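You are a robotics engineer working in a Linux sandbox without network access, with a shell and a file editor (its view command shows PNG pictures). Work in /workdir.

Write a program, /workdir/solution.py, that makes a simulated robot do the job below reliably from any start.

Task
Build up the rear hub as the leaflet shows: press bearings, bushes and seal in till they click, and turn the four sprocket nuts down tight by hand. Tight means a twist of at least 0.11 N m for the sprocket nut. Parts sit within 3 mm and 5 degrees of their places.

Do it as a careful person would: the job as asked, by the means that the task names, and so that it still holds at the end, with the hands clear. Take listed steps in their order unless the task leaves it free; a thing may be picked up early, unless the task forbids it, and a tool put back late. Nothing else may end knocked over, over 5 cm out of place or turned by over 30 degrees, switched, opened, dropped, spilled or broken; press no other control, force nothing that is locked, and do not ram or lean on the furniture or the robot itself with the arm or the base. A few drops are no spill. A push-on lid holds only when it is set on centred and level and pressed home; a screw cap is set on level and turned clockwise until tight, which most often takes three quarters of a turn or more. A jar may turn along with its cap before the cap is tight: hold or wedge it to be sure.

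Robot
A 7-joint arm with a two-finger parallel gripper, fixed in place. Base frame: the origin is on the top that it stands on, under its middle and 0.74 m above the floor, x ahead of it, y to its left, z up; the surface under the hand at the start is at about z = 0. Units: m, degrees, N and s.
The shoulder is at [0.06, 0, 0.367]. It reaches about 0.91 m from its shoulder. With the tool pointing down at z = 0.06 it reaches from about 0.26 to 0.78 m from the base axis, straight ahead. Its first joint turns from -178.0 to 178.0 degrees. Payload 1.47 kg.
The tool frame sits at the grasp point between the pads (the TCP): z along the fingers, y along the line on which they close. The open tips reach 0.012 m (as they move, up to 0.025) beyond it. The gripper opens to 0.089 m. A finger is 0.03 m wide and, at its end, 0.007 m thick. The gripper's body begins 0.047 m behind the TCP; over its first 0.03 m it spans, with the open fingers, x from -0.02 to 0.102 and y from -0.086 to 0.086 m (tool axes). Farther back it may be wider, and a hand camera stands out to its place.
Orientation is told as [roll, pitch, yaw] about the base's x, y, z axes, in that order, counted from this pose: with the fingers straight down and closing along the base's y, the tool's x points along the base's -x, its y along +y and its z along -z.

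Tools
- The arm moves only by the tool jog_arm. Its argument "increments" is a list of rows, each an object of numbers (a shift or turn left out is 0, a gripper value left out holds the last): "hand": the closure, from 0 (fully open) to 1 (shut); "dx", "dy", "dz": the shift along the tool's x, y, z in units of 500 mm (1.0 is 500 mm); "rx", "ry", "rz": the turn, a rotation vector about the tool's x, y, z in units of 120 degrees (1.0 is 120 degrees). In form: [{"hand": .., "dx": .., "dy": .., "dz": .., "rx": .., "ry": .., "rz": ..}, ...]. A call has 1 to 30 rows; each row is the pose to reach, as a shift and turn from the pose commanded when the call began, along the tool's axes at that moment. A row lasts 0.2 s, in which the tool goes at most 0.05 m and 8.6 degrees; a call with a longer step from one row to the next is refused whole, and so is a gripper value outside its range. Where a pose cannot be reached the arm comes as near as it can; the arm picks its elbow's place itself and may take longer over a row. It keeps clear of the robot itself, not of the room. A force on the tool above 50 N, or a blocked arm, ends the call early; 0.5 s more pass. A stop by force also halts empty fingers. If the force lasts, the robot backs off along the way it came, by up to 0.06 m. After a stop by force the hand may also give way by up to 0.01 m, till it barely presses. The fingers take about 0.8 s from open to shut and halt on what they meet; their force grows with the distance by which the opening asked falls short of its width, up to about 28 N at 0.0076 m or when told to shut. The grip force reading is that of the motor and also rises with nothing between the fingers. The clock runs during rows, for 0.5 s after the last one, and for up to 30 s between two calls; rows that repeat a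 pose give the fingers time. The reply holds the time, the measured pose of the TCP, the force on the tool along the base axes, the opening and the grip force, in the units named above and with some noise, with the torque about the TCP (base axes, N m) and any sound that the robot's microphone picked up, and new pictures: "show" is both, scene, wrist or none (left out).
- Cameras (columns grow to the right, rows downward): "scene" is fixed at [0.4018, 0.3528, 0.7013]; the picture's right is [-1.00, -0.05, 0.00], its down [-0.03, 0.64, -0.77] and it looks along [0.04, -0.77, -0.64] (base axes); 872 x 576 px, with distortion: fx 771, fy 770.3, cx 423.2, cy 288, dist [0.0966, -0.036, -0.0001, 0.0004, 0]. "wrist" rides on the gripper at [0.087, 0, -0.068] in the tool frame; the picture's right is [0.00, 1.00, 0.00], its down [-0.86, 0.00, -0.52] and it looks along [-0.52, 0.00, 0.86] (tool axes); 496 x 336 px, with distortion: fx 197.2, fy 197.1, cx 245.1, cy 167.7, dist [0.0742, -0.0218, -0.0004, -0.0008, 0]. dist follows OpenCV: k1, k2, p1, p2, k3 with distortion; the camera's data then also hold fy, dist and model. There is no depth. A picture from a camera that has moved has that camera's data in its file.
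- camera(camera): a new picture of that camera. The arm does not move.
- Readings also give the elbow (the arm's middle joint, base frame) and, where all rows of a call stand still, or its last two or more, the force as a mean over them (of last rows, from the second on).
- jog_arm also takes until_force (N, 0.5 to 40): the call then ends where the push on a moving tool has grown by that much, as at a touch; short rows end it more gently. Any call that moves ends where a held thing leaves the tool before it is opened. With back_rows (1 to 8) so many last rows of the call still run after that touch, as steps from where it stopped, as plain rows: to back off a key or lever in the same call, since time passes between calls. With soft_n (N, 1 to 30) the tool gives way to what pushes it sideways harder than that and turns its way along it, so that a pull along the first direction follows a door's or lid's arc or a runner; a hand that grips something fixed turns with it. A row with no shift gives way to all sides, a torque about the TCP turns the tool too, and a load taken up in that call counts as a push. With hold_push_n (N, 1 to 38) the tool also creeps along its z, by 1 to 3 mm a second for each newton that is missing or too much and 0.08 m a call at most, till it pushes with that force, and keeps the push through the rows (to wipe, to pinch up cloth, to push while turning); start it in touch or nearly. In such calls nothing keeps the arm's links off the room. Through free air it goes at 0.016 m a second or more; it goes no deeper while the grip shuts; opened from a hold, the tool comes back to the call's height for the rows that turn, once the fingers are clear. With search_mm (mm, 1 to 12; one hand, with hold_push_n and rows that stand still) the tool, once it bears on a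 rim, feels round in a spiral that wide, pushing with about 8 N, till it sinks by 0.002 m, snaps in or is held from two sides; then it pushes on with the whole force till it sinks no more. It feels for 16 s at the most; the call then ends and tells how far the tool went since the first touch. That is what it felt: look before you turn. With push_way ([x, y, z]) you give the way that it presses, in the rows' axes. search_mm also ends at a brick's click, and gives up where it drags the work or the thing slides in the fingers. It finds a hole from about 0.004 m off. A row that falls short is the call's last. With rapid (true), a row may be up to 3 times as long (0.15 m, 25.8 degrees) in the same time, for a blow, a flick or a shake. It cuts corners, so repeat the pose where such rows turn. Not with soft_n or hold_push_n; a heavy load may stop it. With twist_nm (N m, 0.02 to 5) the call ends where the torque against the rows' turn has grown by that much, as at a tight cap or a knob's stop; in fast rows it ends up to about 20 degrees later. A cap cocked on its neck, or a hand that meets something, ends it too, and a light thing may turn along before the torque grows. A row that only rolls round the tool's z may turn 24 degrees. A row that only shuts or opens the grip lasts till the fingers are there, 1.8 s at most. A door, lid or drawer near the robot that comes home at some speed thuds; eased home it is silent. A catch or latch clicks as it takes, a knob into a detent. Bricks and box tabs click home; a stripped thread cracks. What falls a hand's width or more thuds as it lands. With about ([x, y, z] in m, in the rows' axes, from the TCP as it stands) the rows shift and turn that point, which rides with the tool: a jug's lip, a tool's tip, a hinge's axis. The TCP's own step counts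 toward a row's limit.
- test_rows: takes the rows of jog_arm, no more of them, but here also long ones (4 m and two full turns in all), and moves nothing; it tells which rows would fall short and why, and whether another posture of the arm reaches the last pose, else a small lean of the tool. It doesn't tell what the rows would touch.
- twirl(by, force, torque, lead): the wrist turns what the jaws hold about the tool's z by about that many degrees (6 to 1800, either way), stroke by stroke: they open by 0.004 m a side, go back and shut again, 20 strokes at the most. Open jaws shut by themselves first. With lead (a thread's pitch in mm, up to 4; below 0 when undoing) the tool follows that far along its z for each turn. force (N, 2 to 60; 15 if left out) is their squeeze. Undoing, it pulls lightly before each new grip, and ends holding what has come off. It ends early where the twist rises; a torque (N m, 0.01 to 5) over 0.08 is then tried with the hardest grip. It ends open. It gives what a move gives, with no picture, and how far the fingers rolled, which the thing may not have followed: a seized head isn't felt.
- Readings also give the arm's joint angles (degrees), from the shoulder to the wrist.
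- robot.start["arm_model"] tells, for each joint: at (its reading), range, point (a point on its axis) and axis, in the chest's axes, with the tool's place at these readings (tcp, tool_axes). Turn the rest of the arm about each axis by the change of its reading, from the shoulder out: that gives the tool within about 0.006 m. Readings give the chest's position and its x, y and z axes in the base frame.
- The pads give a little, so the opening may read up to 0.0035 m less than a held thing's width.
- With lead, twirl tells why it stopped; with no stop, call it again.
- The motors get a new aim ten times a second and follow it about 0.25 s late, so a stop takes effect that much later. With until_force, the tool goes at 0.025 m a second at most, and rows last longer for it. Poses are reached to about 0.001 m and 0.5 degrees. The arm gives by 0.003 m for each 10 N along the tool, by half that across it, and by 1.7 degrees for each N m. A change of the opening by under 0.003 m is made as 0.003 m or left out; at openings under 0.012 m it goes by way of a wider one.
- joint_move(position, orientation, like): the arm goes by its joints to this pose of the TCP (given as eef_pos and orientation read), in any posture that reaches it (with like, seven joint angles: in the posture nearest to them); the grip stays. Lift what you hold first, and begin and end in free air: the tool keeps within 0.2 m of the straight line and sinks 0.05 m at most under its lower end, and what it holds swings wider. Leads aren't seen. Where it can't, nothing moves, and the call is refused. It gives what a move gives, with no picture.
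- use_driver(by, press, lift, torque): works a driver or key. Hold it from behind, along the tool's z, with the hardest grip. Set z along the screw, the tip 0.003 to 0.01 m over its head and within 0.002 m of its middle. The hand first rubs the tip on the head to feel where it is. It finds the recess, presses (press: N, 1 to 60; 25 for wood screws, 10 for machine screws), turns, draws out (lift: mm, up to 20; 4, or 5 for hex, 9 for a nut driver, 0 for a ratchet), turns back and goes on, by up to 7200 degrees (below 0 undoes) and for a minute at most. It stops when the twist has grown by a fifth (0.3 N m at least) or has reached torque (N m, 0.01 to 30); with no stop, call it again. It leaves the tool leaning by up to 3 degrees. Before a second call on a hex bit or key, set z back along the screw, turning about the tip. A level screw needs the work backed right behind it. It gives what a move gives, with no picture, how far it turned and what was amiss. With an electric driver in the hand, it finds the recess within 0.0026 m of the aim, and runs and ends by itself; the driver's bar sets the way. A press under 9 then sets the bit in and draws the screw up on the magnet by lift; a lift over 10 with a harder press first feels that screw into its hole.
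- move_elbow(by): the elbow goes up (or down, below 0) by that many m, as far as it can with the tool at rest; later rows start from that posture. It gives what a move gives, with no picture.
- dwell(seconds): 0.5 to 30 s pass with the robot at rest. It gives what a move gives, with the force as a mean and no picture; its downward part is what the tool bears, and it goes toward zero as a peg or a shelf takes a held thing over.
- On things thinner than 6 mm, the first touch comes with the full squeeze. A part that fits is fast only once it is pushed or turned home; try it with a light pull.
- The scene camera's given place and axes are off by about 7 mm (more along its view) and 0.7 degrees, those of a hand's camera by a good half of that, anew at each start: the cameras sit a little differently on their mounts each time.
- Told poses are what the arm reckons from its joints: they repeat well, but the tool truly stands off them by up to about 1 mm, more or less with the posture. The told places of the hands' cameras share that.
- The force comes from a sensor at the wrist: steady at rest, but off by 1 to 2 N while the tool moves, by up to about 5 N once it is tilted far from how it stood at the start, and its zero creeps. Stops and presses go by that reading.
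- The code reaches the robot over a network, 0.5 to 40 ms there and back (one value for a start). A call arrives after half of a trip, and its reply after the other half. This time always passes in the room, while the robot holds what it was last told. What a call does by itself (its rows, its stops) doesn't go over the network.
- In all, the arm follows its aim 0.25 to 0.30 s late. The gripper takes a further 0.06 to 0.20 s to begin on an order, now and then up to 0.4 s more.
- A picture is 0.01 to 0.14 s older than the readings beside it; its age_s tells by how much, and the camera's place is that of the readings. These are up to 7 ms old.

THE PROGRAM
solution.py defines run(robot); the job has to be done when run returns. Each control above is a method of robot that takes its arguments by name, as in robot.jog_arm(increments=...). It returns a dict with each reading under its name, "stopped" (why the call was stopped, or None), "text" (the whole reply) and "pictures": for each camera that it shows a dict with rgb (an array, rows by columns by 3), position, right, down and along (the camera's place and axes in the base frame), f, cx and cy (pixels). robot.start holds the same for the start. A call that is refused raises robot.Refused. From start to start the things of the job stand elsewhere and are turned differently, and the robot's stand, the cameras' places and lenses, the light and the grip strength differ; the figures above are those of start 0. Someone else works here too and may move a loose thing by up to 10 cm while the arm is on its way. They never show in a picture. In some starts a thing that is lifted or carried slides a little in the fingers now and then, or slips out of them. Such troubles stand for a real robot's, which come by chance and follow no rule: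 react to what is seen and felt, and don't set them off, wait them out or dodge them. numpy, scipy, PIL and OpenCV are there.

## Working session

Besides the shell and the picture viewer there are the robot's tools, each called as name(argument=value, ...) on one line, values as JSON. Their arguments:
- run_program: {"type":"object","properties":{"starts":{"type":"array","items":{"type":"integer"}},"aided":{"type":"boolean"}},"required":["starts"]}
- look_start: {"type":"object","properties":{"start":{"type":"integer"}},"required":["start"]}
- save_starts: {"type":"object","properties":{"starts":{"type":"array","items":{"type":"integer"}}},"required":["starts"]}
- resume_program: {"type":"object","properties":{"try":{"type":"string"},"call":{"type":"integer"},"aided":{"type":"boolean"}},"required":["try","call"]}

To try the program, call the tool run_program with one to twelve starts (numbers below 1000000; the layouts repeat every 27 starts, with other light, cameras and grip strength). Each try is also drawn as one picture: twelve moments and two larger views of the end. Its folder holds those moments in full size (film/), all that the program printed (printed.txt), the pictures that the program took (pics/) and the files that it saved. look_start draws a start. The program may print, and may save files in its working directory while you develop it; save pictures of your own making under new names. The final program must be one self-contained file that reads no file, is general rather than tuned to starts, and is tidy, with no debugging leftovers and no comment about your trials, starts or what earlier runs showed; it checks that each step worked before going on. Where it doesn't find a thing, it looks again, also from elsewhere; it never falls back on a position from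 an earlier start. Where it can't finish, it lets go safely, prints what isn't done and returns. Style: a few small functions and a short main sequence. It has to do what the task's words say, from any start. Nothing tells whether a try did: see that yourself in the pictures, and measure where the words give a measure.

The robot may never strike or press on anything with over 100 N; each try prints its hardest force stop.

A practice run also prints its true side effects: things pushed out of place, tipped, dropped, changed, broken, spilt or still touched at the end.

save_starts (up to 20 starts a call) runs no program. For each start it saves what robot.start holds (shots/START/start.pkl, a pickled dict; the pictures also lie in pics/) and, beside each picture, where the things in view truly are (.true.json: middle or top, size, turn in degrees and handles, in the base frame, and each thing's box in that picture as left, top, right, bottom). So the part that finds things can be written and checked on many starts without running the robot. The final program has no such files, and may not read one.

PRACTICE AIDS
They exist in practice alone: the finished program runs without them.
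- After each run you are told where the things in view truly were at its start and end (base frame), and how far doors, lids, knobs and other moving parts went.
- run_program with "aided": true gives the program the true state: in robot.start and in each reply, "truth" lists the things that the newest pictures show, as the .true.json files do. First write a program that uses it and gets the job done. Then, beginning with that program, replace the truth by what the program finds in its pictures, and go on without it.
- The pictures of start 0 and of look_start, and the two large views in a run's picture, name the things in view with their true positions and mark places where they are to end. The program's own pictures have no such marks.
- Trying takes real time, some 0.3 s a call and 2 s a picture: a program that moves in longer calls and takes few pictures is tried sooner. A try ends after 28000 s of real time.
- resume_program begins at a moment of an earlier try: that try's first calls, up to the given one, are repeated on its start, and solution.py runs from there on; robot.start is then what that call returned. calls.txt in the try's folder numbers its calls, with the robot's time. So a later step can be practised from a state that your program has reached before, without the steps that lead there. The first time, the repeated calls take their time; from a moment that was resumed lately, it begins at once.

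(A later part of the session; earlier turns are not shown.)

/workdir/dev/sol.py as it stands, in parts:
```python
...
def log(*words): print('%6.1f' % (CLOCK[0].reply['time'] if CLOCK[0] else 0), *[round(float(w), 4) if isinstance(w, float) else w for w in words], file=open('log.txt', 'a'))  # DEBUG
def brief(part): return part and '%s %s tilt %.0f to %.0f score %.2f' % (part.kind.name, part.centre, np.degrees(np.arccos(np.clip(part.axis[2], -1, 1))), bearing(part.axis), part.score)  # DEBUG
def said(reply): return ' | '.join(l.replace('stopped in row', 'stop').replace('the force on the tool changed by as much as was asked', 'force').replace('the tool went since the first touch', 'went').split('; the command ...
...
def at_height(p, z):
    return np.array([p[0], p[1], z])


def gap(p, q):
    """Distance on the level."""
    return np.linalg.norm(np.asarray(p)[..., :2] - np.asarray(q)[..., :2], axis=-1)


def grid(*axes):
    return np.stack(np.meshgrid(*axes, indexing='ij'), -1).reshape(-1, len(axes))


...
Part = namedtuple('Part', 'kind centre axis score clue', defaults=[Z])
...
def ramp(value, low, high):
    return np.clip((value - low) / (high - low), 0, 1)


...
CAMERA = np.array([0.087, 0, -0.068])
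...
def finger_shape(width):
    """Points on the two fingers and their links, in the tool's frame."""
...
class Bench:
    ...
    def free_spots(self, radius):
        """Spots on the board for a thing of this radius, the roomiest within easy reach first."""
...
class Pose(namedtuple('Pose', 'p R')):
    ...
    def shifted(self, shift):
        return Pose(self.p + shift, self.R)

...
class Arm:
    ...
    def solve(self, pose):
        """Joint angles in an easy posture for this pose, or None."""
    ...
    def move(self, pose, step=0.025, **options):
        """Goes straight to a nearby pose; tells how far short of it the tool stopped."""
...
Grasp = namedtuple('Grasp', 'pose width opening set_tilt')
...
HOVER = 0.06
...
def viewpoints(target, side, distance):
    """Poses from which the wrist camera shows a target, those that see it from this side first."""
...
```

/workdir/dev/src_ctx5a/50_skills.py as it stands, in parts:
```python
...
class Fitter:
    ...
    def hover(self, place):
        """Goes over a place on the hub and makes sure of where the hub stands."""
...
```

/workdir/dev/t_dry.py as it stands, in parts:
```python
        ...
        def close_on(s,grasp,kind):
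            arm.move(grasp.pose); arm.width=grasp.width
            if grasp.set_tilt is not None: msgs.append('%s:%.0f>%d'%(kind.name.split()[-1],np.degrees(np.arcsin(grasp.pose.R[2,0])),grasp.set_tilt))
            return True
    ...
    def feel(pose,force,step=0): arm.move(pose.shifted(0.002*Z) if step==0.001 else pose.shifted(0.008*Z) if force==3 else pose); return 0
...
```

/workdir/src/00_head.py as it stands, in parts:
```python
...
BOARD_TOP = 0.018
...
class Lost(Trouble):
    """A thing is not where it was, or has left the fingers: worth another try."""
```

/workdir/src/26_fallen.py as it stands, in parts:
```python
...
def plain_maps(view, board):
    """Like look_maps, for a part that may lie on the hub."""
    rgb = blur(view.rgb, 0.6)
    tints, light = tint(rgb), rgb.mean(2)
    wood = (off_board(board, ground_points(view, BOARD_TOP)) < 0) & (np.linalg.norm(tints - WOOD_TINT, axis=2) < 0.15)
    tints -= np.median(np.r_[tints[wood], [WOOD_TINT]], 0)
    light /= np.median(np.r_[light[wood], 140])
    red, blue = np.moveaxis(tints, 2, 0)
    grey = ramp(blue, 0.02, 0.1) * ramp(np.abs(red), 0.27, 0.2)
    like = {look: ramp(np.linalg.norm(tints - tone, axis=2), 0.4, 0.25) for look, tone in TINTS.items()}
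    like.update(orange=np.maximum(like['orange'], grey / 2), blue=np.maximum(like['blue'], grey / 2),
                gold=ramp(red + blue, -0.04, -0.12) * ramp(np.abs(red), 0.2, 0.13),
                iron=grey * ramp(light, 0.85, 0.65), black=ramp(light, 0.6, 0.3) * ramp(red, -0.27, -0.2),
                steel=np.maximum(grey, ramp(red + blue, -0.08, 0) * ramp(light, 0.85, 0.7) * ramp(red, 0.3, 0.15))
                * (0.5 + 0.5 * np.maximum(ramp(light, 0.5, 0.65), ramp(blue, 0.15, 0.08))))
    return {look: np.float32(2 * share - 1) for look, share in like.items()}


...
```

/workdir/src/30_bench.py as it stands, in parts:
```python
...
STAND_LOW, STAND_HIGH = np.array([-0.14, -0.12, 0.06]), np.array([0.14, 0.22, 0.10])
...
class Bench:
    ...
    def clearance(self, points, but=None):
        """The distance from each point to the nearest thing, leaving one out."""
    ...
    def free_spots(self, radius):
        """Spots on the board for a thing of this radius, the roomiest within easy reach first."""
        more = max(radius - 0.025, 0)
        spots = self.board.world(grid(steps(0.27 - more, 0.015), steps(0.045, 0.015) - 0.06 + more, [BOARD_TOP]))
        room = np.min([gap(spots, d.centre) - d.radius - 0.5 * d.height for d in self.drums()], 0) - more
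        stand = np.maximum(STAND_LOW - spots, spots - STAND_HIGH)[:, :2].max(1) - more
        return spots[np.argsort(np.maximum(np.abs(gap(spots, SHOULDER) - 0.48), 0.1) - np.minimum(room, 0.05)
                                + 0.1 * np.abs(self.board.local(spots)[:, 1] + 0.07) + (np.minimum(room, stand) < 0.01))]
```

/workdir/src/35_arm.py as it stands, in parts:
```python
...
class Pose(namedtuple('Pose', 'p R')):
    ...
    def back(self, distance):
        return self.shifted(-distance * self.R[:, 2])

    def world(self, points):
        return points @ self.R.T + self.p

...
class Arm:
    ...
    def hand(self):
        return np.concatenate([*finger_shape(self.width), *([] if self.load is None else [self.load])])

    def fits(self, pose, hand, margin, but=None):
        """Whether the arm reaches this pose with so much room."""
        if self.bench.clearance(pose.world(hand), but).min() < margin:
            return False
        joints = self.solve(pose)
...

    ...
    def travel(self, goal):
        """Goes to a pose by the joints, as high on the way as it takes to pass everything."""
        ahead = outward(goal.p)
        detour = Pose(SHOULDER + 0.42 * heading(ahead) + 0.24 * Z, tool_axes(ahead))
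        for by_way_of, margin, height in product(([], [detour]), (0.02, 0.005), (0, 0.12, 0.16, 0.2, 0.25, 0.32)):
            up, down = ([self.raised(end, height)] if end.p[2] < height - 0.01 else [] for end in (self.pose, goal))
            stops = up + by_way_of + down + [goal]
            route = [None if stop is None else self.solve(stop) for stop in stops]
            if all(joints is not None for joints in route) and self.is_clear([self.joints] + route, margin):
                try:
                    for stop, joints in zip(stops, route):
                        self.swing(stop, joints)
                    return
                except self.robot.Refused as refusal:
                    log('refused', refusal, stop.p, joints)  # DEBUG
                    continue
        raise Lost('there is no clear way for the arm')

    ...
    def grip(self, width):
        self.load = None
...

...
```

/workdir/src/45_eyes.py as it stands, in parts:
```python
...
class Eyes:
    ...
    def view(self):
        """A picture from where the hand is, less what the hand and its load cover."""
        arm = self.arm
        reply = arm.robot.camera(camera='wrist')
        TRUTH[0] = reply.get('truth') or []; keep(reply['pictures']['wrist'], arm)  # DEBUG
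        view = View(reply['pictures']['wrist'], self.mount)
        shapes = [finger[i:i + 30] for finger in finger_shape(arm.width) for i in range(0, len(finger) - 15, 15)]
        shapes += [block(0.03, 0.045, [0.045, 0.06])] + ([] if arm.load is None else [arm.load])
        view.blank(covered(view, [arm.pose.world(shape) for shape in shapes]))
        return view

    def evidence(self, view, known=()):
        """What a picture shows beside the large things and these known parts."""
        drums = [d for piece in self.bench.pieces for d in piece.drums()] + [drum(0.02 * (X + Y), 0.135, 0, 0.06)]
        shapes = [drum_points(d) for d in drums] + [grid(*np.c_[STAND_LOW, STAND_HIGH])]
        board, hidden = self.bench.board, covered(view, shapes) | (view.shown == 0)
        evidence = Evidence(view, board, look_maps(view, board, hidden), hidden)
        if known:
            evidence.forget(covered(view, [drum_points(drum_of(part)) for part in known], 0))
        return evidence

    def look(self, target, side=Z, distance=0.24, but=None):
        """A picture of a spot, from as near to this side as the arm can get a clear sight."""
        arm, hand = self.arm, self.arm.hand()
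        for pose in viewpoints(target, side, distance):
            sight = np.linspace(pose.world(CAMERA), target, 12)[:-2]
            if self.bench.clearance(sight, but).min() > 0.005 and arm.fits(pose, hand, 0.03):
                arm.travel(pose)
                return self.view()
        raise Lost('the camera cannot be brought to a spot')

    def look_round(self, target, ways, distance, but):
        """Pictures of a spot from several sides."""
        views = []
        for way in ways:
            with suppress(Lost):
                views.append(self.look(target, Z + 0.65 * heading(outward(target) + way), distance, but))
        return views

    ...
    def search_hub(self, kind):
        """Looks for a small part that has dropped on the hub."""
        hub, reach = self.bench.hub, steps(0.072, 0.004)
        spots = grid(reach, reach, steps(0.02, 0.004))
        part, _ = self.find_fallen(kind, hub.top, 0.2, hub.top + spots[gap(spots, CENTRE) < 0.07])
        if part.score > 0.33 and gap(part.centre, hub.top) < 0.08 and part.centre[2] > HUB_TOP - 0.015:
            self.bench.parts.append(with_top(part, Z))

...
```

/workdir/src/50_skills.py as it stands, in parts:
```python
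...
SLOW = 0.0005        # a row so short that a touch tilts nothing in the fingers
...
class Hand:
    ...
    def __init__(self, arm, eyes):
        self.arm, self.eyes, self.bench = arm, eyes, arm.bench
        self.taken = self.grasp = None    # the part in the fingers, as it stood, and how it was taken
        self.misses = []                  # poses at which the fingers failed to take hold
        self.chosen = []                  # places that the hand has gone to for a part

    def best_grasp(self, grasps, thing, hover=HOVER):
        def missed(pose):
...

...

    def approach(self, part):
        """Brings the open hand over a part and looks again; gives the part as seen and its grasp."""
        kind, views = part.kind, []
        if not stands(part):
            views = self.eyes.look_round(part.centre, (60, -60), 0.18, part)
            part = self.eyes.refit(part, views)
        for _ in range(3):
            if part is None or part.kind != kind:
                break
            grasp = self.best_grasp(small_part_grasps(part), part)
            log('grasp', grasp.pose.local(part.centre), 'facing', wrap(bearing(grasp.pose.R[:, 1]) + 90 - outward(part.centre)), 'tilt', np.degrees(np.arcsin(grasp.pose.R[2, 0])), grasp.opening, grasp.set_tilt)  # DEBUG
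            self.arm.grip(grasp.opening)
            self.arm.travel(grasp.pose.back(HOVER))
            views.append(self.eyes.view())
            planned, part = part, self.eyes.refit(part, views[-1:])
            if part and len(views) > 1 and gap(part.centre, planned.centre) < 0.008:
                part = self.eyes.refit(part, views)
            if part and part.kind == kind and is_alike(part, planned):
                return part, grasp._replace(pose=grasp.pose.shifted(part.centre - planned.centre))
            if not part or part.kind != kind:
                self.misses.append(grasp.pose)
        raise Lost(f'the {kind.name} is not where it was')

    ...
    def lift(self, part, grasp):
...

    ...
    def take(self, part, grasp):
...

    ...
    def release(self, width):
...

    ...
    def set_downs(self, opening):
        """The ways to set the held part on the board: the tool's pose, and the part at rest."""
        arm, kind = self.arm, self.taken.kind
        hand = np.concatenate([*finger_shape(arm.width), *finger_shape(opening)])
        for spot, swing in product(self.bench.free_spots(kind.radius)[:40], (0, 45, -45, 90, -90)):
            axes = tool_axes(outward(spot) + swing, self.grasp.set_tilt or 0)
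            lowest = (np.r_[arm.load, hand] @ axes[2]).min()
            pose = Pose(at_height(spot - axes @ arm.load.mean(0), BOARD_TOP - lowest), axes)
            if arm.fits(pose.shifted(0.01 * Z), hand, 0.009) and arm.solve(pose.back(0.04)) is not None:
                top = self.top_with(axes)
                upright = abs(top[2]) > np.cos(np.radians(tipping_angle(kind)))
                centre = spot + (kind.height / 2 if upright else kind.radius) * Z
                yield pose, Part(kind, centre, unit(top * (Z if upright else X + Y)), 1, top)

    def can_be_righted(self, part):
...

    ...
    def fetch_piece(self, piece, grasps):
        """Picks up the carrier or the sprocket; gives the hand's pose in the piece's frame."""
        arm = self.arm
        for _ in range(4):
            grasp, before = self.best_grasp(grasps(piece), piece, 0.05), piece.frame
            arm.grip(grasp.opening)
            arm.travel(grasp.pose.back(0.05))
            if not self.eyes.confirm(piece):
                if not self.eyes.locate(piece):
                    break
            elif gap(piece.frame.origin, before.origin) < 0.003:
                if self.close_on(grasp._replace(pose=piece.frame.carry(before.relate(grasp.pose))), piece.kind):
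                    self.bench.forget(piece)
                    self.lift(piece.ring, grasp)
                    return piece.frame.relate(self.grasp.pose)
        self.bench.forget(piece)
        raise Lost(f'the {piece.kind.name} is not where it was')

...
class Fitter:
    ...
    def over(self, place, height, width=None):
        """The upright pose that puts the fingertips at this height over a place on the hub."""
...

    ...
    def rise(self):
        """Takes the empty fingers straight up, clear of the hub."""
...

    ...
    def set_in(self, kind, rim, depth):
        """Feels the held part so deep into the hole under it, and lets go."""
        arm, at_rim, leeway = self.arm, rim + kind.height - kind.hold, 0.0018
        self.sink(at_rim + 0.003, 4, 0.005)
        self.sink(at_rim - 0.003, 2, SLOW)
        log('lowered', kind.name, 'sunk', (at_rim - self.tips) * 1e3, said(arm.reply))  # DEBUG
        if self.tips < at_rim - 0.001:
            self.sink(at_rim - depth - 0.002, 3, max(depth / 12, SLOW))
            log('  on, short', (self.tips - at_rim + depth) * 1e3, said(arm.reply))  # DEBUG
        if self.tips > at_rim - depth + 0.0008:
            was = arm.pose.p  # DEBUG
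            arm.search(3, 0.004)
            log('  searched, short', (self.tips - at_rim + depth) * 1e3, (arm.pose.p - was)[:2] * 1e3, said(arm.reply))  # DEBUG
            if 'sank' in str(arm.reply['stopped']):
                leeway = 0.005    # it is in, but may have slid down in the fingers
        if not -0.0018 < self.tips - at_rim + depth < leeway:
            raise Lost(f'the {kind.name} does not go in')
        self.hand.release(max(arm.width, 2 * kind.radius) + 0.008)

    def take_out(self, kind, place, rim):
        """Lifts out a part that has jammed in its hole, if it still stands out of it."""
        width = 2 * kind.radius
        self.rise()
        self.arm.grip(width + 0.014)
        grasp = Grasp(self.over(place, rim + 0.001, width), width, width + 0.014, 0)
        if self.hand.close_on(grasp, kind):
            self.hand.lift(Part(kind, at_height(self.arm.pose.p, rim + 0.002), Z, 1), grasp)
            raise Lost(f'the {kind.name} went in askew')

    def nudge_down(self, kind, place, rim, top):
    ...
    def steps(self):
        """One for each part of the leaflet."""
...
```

```bash
cd /workdir; cp -r src dev/src_ctx9a; python - <<'EOF'
import re
def sub(f, a, b):
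    s = open('src/' + f).read()
    assert s.count(a) == 1, (f, a, s.count(a))
    open('src/' + f, 'w').write(s.replace(a, b))

# A
sub('45_eyes.py', "[grid(*np.c_[STAND_LOW, STAND_HIGH])]", "[grid(*np.linspace(STAND_LOW, STAND_HIGH, 12).T)]")
# B
sub('00_head.py', '''or has left the fingers: worth another try."""
''', '''or has left the fingers: worth another try."""


class Blocked(Lost):
    """The arm cannot get to a pose."""
''')
sub('35_arm.py', "raise Lost('there is no clear way for the arm')", "raise Blocked('there is no clear way for the arm')")
sub('45_eyes.py', '''        arm, hand = self.arm, self.arm.hand()
        for pose in viewpoints(target, side, distance):
            sight = np.linspace(pose.world(CAMERA), target, 12)[:-2]
            if self.bench.clearance(sight, but).min() > 0.005 and arm.fits(pose, hand, 0.03):
                arm.travel(pose)
                return self.view()
        raise Lost('the camera cannot be brought to a spot')
''', '''        arm, hand, tried = self.arm, self.arm.hand(), []
        for pose in viewpoints(target, side, distance):
            if len(tried) < 3 and all(np.linalg.norm(pose.p - place) > 0.06 for place in tried):
                sight = np.linspace(pose.world(CAMERA), target, 12)[:-2]
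                if self.bench.clearance(sight, but).min() > 0.005 and arm.fits(pose, hand, 0.03):
                    tried.append(pose.p)
                    with suppress(Blocked):
                        arm.travel(pose)
                        return self.view()
        raise Blocked('the camera cannot be brought to a spot')
''')
s = open('src/45_eyes.py').read().replace('with suppress(Lost):', 'with suppress(Blocked):'); open('src/45_eyes.py', 'w').write(s)
sub('50_skills.py', '''    def approach(self, part):
''', '''    def hover(self, grasp, distance=HOVER):
        self.arm.grip(grasp.opening)
        try:
            self.arm.travel(grasp.pose.back(distance))
        except Blocked:
            self.misses.append(grasp.pose)
            raise

    def approach(self, part):
''')
sub('50_skills.py', '''            self.arm.grip(grasp.opening)
            self.arm.travel(grasp.pose.back(HOVER))
            views.append''', '''            self.hover(grasp)
            views.append''')
sub('50_skills.py', '''        self.arm.grip(grasp.opening)
        self.arm.travel(grasp.pose.back(HOVER))
        self.take(part, grasp)
''', '''        self.hover(grasp)
        self.take(part, grasp)
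''')
sub('50_skills.py', '''        arm = self.arm
        for _ in range(4):
            grasp, before = self.best_grasp(grasps(piece), piece, 0.05), piece.frame
            arm.grip(grasp.opening)
            arm.travel(grasp.pose.back(0.05))
''', '''        for _ in range(4):
            grasp, before = self.best_grasp(grasps(piece), piece, 0.05), piece.frame
            self.hover(grasp, 0.05)
''')
# C
sub('45_eyes.py', "part.score > 0.33 and gap", "part.score > 0.2 and gap")
# D
sub('26_fallen.py', '''                gold=ramp(red + blue, -0.04, -0.12) * ramp(np.abs(red), 0.2, 0.13),
''', '''                gold=np.maximum(ramp(red + blue, -0.04, -0.12) * ramp(np.abs(red), 0.2, 0.13),
                                0.55 * ramp(rgb[..., 1], 240, 252)),
''')
# E
sub('30_bench.py', '''        spots = self.board.world(grid(steps(0.27 - more, 0.015), steps(0.045, 0.015) - 0.06 + more, [BOARD_TOP]))
''', '''        rows = steps(0.045 + more / 2, 0.015) - 0.06 + 1.5 * more
        spots = self.board.world(grid(steps(0.27 - more, 0.015), rows, [BOARD_TOP]))
''')
# G
sub('50_skills.py', "if self.tips > at_rim - depth + 0.0008:", "if self.tips > at_rim - depth + 0.0005:")
EOF
grep -n "set_downs" -A3 src/50_skills.py | head -5; cat dev/build.sh; cat dev/tr8.py; cat dev/t_dry.py | head -80; cat dev/lg.sh
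```

```text
127:    def set_downs(self, opening):
128-        """The ways to set the held part on the board: the tool's pose, and the part at rest."""
129-        arm, kind = self.arm, self.taken.kind
130-        hand = np.concatenate([*finger_shape(arm.width), *finger_shape(opening)])
--
#!/bin/bash
# usage: build.sh ['extra python lines']  -> dev/sol.py (plain) and solution.py (with extras)
cat /workdir/src/[0-9]*.py > /workdir/dev/sol.py
if [ $# -gt 0 ]; then (cat /workdir/dev/sol.py; echo; echo "$1") > /workdir/solution.py; fi
QUICK=True
def TRIAL(f):
    arm,eyes,hand,bench=f.arm,f.eyes,f.hand,f.bench
    eyes.get_bearings()
    seed=int(np.asarray(arm.robot.start['pictures']['scene']['rgb']).sum()); rng=np.random.default_rng(seed)
    SCEN={(.546,.102):'A',(.412,-.351):'A',(.565,-.098):'B',(.525,-.147):'B',(.407,-.208):'B',(.527,.051):'C',(.515,-.261):'C',(.444,-.301):'E',(.483,.087):'E',(.292,.4):'E',(.593,.036):'D',(.429,-.233):'D'}
    scenario=SCEN[min(SCEN,key=lambda k:gap(k,bench.hub.frame.origin))]; log('scenario',scenario)
    S=f.steps(); armed=[False]
    fetch,fetch_piece=hand.fetch,hand.fetch_piece
    def drop():
        armed[0]=False; log('TEST DROP',arm.pose.p); arm.grip(arm.width+0.012); arm.move(arm.pose.shifted(0.02*Z)); raise Lost('test drop')
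    def fetch2(part):
        fetch(part)
        if armed[0]:
            above=f.over(CENTRE,f.top+0.04); arm.travel(above.shifted(np.r_[heading(rng.uniform(0,360))[:2]*rng.uniform(0.02,0.05),rng.uniform(0,0.01)])); drop()
    def fetch_piece2(piece,grasps):
        home=piece.frame.origin; grip=fetch_piece(piece,grasps)
        if armed[0]:
            share=rng.uniform(0.35,1.0); log('share',share); p=hand.grasp.pose.p
            arm.travel(Pose(at_height(p+share*(bench.hub.frame.origin-home),p[2]+(0.1 if piece.kind is CARRIER else 0.125)),arm.aim.R)); drop()
        return grip
    hand.fetch,hand.fetch_piece=fetch2,fetch_piece2
    plan={'A':[(0,1),(1,1),(2,1),(3,1)],'B':[(6,1)],'C':[(6,0),(7,1),(8,1)],'E':[(6,0),(9,1)],'D':[(6,0),(7,0),(8,0),(9,0),(10,1),(11,1),(14,1)]}[scenario]
    try:
        for i,a in plan:
            kind=LEAFLET[i]; bench.to_fit.remove(kind); bench.to_fit.insert(0,kind); armed[0]=bool(a); log('==',i,kind.name,'call',arm.robot.n)
            persist(S[i],hand); del bench.to_fit[0]
        print('test done',scenario,f.faults)
    except Trouble as e: print('test stopped',scenario,e)
    arm.move(arm.pose.shifted(0.05*Z))
from fake import *
import traceback
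def dry(k):
    T,B=truth(k); b=Bench(B); arm=FakeArm(FakeRobot(k),b); msgs=[]
    g=lambda n:[t for t in T if n in t['name']][0]
    for p,n in ((b.hub,'rear hub'),(b.carrier,'sprocket carrier'),(b.sprocket,'gold')): p.frame=Frame(*g(n)['centre'][:2],g(n)['yaw'])
    for t in T:
        if t['name'] in NAMES:
            kind=NAMES[t['name']]; c=np.array(t['centre']); tl=t['tilt']
            out=B.local(c); out=B.axes@unit(out-np.clip(out,[*-BOARD_HALF,-1],[*BOARD_HALF,1])+1e-9)
            ax=Z if tl in (0,180) else heading(t["yaw"]+90+(45 if k==17 and kind is NUT else 0)) if tl==90 else np.cos(np.radians(tl))*Z+np.sin(np.radians(tl))*out
            if tl in (0,180,90): c[2]=(BOARD_TOP if off_board(B,c)<0 else 0)+(kind.radius if tl==90 else kind.height/2)
            p=Part(kind,c,ax,1); p=with_top(p,tumbled_top(B,p)); b.parts.append(p)
            if tl in (0,180) and (p.axis[2]<0)!=(tl==180): msgs.append('WRONG TOP '+kind.name)
    class E(Eyes):
        def view(s): return None
        def confirm(s,p): return True
        def refit(s,p,v): return p
    eyes=E(arm); arm.reply=dict(arm.reply,finger_force=28,stopped=None)
    class H(Hand):
        def close_on(s,grasp,kind):
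            arm.move(grasp.pose); arm.width=grasp.width
            if grasp.set_tilt is not None: msgs.append('%s:%.0f>%d'%(kind.name.split()[-1],np.degrees(np.arcsin(grasp.pose.R[2,0])),grasp.set_tilt))
            return True
    class F(Fitter):
        def set_in(s,kind,rim,depth):
            arm.move(arm.pose.shifted((rim+kind.height-kind.hold-depth-s.tips)*Z)); s.hand.release(arm.width+.008)
        def touch(s,*a): s.rise(); return 0
        def press(s,f): arm.sounds['snap']+=1
        def sink(s,*a): pass
        def nudge_down(s,*a): pass
    def feel(pose,force,step=0): arm.move(pose.shifted(0.002*Z) if step==0.001 else pose.shifted(0.008*Z) if force==3 else pose); return 0
    arm.feel=feel; sol.QUICK=True
    f=F(H(arm,eyes)); t0=time.time()
    for step in f.steps():
        try: step()
        except Trouble as e: msgs.append('FAIL %s: %s [%s]'%(b.to_fit[0].name,e,'>'.join(x.name for x in traceback.extract_tb(e.__traceback__)[2:]))); f.hand.release(0.03)
        del b.to_fit[0]
    return '%d (%.0fs) '%(k,time.time()-t0)+' '.join(msgs)
if __name__=='__main__':
    from multiprocessing import Pool
    for line in Pool(2).imap(dry,[int(a) for a in sys.argv[1:]] or range(27)): print(line,flush=True)
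#!/bin/bash
# lg.sh run from to : compact log
awk -v a=${2:-0} -v b=${3:-99999} '$1>=a && $1<=b' /workdir/runs/$1/log.txt | sed -E 's/force: \[[^]]*\] \| //; s/ +/ /g; s/\[ /[/g; s/ \]/]/g; s/it sank and bears again, or is held from two sides/sank/; s/stop [0-9]+: force/F/; s/\| heard:.*//' | cut -c1-${W:-210}
```

```bash
cd /workdir; python - <<'EOF'
def sub(f, a, b):
    s = open('src/' + f).read()
    assert s.count(a) == 1, (f, a, s.count(a))
    open('src/' + f, 'w').write(s.replace(a, b))

sub('50_skills.py', '''        self.chosen = []                  # places that the hand has gone to for a part
''', '''        self.chosen = []                  # places that the hand has gone to for a part
        self.crowded = []                 # spots of the board that turned out not to be free
''')
sub('50_skills.py', '''        for spot, swing in product(self.bench.free_spots(kind.radius)[:40], (0, 45, -45, 90, -90)):
''', '''        spots = [spot for spot in self.bench.free_spots(kind.radius) if all(gap(spot, p) > 0.04 for p in self.crowded)]
        for spot, swing in product(spots[:40], (0, 45, -45, 90, -90)):
''')
sub('50_skills.py', '''            if arm.fits(pose.shifted(0.01 * Z), hand, 0.009) and arm.solve(pose.back(0.04)) is not None:
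''', '''            if arm.fits(pose.shifted(0.01 * Z), points, 0.009) and arm.solve(pose.back(0.04)) is not None:
''')
sub('50_skills.py', '''        hand = np.concatenate([*finger_shape(arm.width), *finger_shape(opening)])
''', '''        points = np.concatenate([arm.load, *finger_shape(arm.width), *finger_shape(opening)])
''')
sub('50_skills.py', "lowest = (np.r_[arm.load, hand] @ axes[2]).min()", "lowest = (points @ axes[2]).min()")
sub('50_skills.py', '''        arm = self.arm
        opening = max(arm.width, self.grasp.width) + 0.01
        handy = (way for way in islice(self.set_downs(opening), 15) if self.can_be_righted(way[1]))
        pose, part = next(chain(handy, self.set_downs(opening)), (None, None))
        if not part:
            raise Lost('there is no free spot on the board')
        arm.travel(pose.shifted(0.025 * Z))
        short = arm.feel(pose.shifted(-0.008 * Z), 3)
        log('stood down', brief(part), 'short', short - 0.008, 'w', arm.width)  # DEBUG
        self.bench.parts.append(part)
        self.release(opening)
        arm.move(arm.pose.back(0.04), step=0.012)
        return part
''', '''        arm, early_before = self.arm, 0
        opening = max(arm.width, self.grasp.width) + 0.01
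        for _ in range(3):
            handy = (way for way in islice(self.set_downs(opening), 15) if self.can_be_righted(way[1]))
            pose, part = next(chain(handy, self.set_downs(opening)), (None, None))
            if not part:
                break
            arm.travel(pose.shifted(0.025 * Z))
            early = arm.feel(pose.shifted(-0.008 * Z), 3) - 0.008
            log('stood down', brief(part), 'early', early, 'w', arm.width)  # DEBUG
            if early < 0.0105 or abs(early - early_before) < 0.002:
                self.bench.parts.append(part)
                self.release(opening)
                arm.move(arm.pose.back(0.04), step=0.012)
                return part
            self.crowded.append(part.centre)
            early_before = early
            arm.move(arm.pose.shifted(0.025 * Z))
        raise Lost('there is no free spot on the board')
''')
sub('50_skills.py', '''        """Lifts out a part that has jammed in its hole, if it still stands out of it."""
        width = 2 * kind.radius
        self.rise()
        self.arm.grip(width + 0.014)
        grasp = Grasp(self.over(place, rim + 0.001, width), width, width + 0.014, 0)
        if self.hand.close_on(grasp, kind):
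            self.hand.lift(Part(kind, at_height(self.arm.pose.p, rim + 0.002), Z, 1), grasp)
            raise Lost(f'the {kind.name} went in askew')
''', '''        """Lifts out a part that sits askew on its hole, if it comes with a light pull."""
        arm, width = self.arm, 2 * kind.radius
        self.rise()
        grasp = Grasp(self.over(place, rim + 0.001, width), width, width + 0.014, 0)
        arm.grip(grasp.opening)
        if self.hand.close_on(grasp, kind):
            if arm.feel(arm.aim.shifted(0.008 * Z), 4.5, 2 * SLOW) < 0.002:
                self.hand.lift(Part(kind, at_height(arm.pose.p, rim + 0.010), Z, 1), grasp)
                raise Lost(f'the {kind.name} went in askew')
            log('stuck', said(arm.reply))  # DEBUG
            arm.grip(grasp.opening)
''')
EOF
cd dev; ./build.sh 'QUICK=True'; OMP_NUM_THREADS=1 timeout 570 python t_dry.py
```

```text
0 (24s) bush:0>0 bush:-20>60 carrier:0>0 seal:-15>-35 sprocket:0>0 nut:20>15 collar:0>0
1 (23s) bush:40>35 carrier:0>0 seal:20>55 sprocket:0>0 nut:0>0 collar:-30>55
2 (24s) bush:-35>0 bush:-25>60 carrier:0>0 seal:-15>-10 sprocket:0>0 nut:10>10 nut:20>15
3 (21s) bush:-15>-15 bush:-20>60 carrier:0>0 seal:0>0 sprocket:0>0 nut:10>10 nut:-5>60 collar:-30>55
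4 (20s) tube:-30>60 bush:20>20 carrier:0>0 sprocket:0>0 nut:-15>-10 collar:-30>55
5 (21s) bush:35>35 bush:-20>60 carrier:0>0 seal:30>60 sprocket:0>0
6 (22s) bush:25>45 carrier:0>0 seal:25>45 sprocket:0>0 nut:0>0 nut:0>0 nut:-15>-10 collar:-30>55
7 (18s) bush:20>15 carrier:0>0 seal:10>5 sprocket:0>0 nut:0>0
8 (26s) bush:30>30 bush:-20>60 bush:-30>60 bush:-20>60 carrier:0>0 seal:10>5 sprocket:0>0 nut:0>0 nut:-15>-10
9 (21s) bush:10>10 carrier:0>0 seal:10>5 sprocket:0>0 nut:0>0 nut:0>0
10 (27s) bush:20>15 bush:-20>60 carrier:0>0 sprocket:0>0 nut:-15>-10 nut:-15>-10 nut:60>-30 nut:-10>60
11 (27s) bush:30>30 carrier:0>0 seal:20>45 sprocket:0>0 nut:60>-30 nut:-10>60 nut:-10>60 collar:-30>55
12 (35s) bush:0>0 bush:-30>60 bush:-20>60 bush:60>-30 bush:-10>60 carrier:0>0 seal:30>30 sprocket:0>0 nut:0>0 nut:-10>60 collar:-35>45
13 (19s) bush:10>10 carrier:0>0 seal:10>30 sprocket:0>0 nut:-10>60
14 (26s) bush:0>0 bush:10>10 bush:30>30 carrier:0>0 seal:20>15 sprocket:0>0 collar:-30>55
15 (29s) bush:30>30 carrier:0>0 seal:30>30 sprocket:0>0 nut:-15>-10 collar:0>0
16 (23s) bush:25>25 bush:-20>60 carrier:0>0 seal:10>5 sprocket:0>0 nut:-15>-10
17 (31s) bush:30>30 carrier:0>0 seal:20>15 sprocket:0>0 nut:60>-30 nut:35>-30 nut:-10>60
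18 (26s) bush:0>0 bush:40>35 carrier:0>0 seal:40>60 sprocket:0>0 collar:-30>55
19 (22s) bush:30>30 carrier:0>0 seal:10>5 sprocket:0>0 nut:-15>-10 collar:-30>55
20 (24s) bush:-30>60 bush:-20>60 carrier:0>0 seal:10>5 sprocket:0>0 nut:-15>-10 nut:-10>60 collar:-30>55
21 (26s) bush:-15>-15 carrier:0>0 seal:-15>-10 sprocket:0>0 nut:0>0 nut:20>15 nut:-10>60
22 (28s) bush:0>0 bush:10>10 bush:-20>60 carrier:0>0 seal:30>30 sprocket:0>0 nut:-15>-10
23 (34s) bush:20>15 carrier:0>0 seal:30>30 sprocket:0>0 nut:-15>-10 nut:-15>60 nut:-10>60 collar:-30>55
24 (43s) bush:10>10 bush:5>5 bush:-20>60 carrier:0>0 seal:30>30 sprocket:0>0 nut:0>0 nut:60>-30 nut:45>-20 nut:-15>60 nut:0>60
25 (26s) bush:0>0 bush:30>30 carrier:0>0 seal:10>5 sprocket:0>0 nut:-15>-10 collar:0>0
26 (37s) bush:10>10 bush:30>30 carrier:0>0 seal:20>15 sprocket:0>0 nut:0>0 nut:0>0 nut:60>-30 nut:50>-20
```

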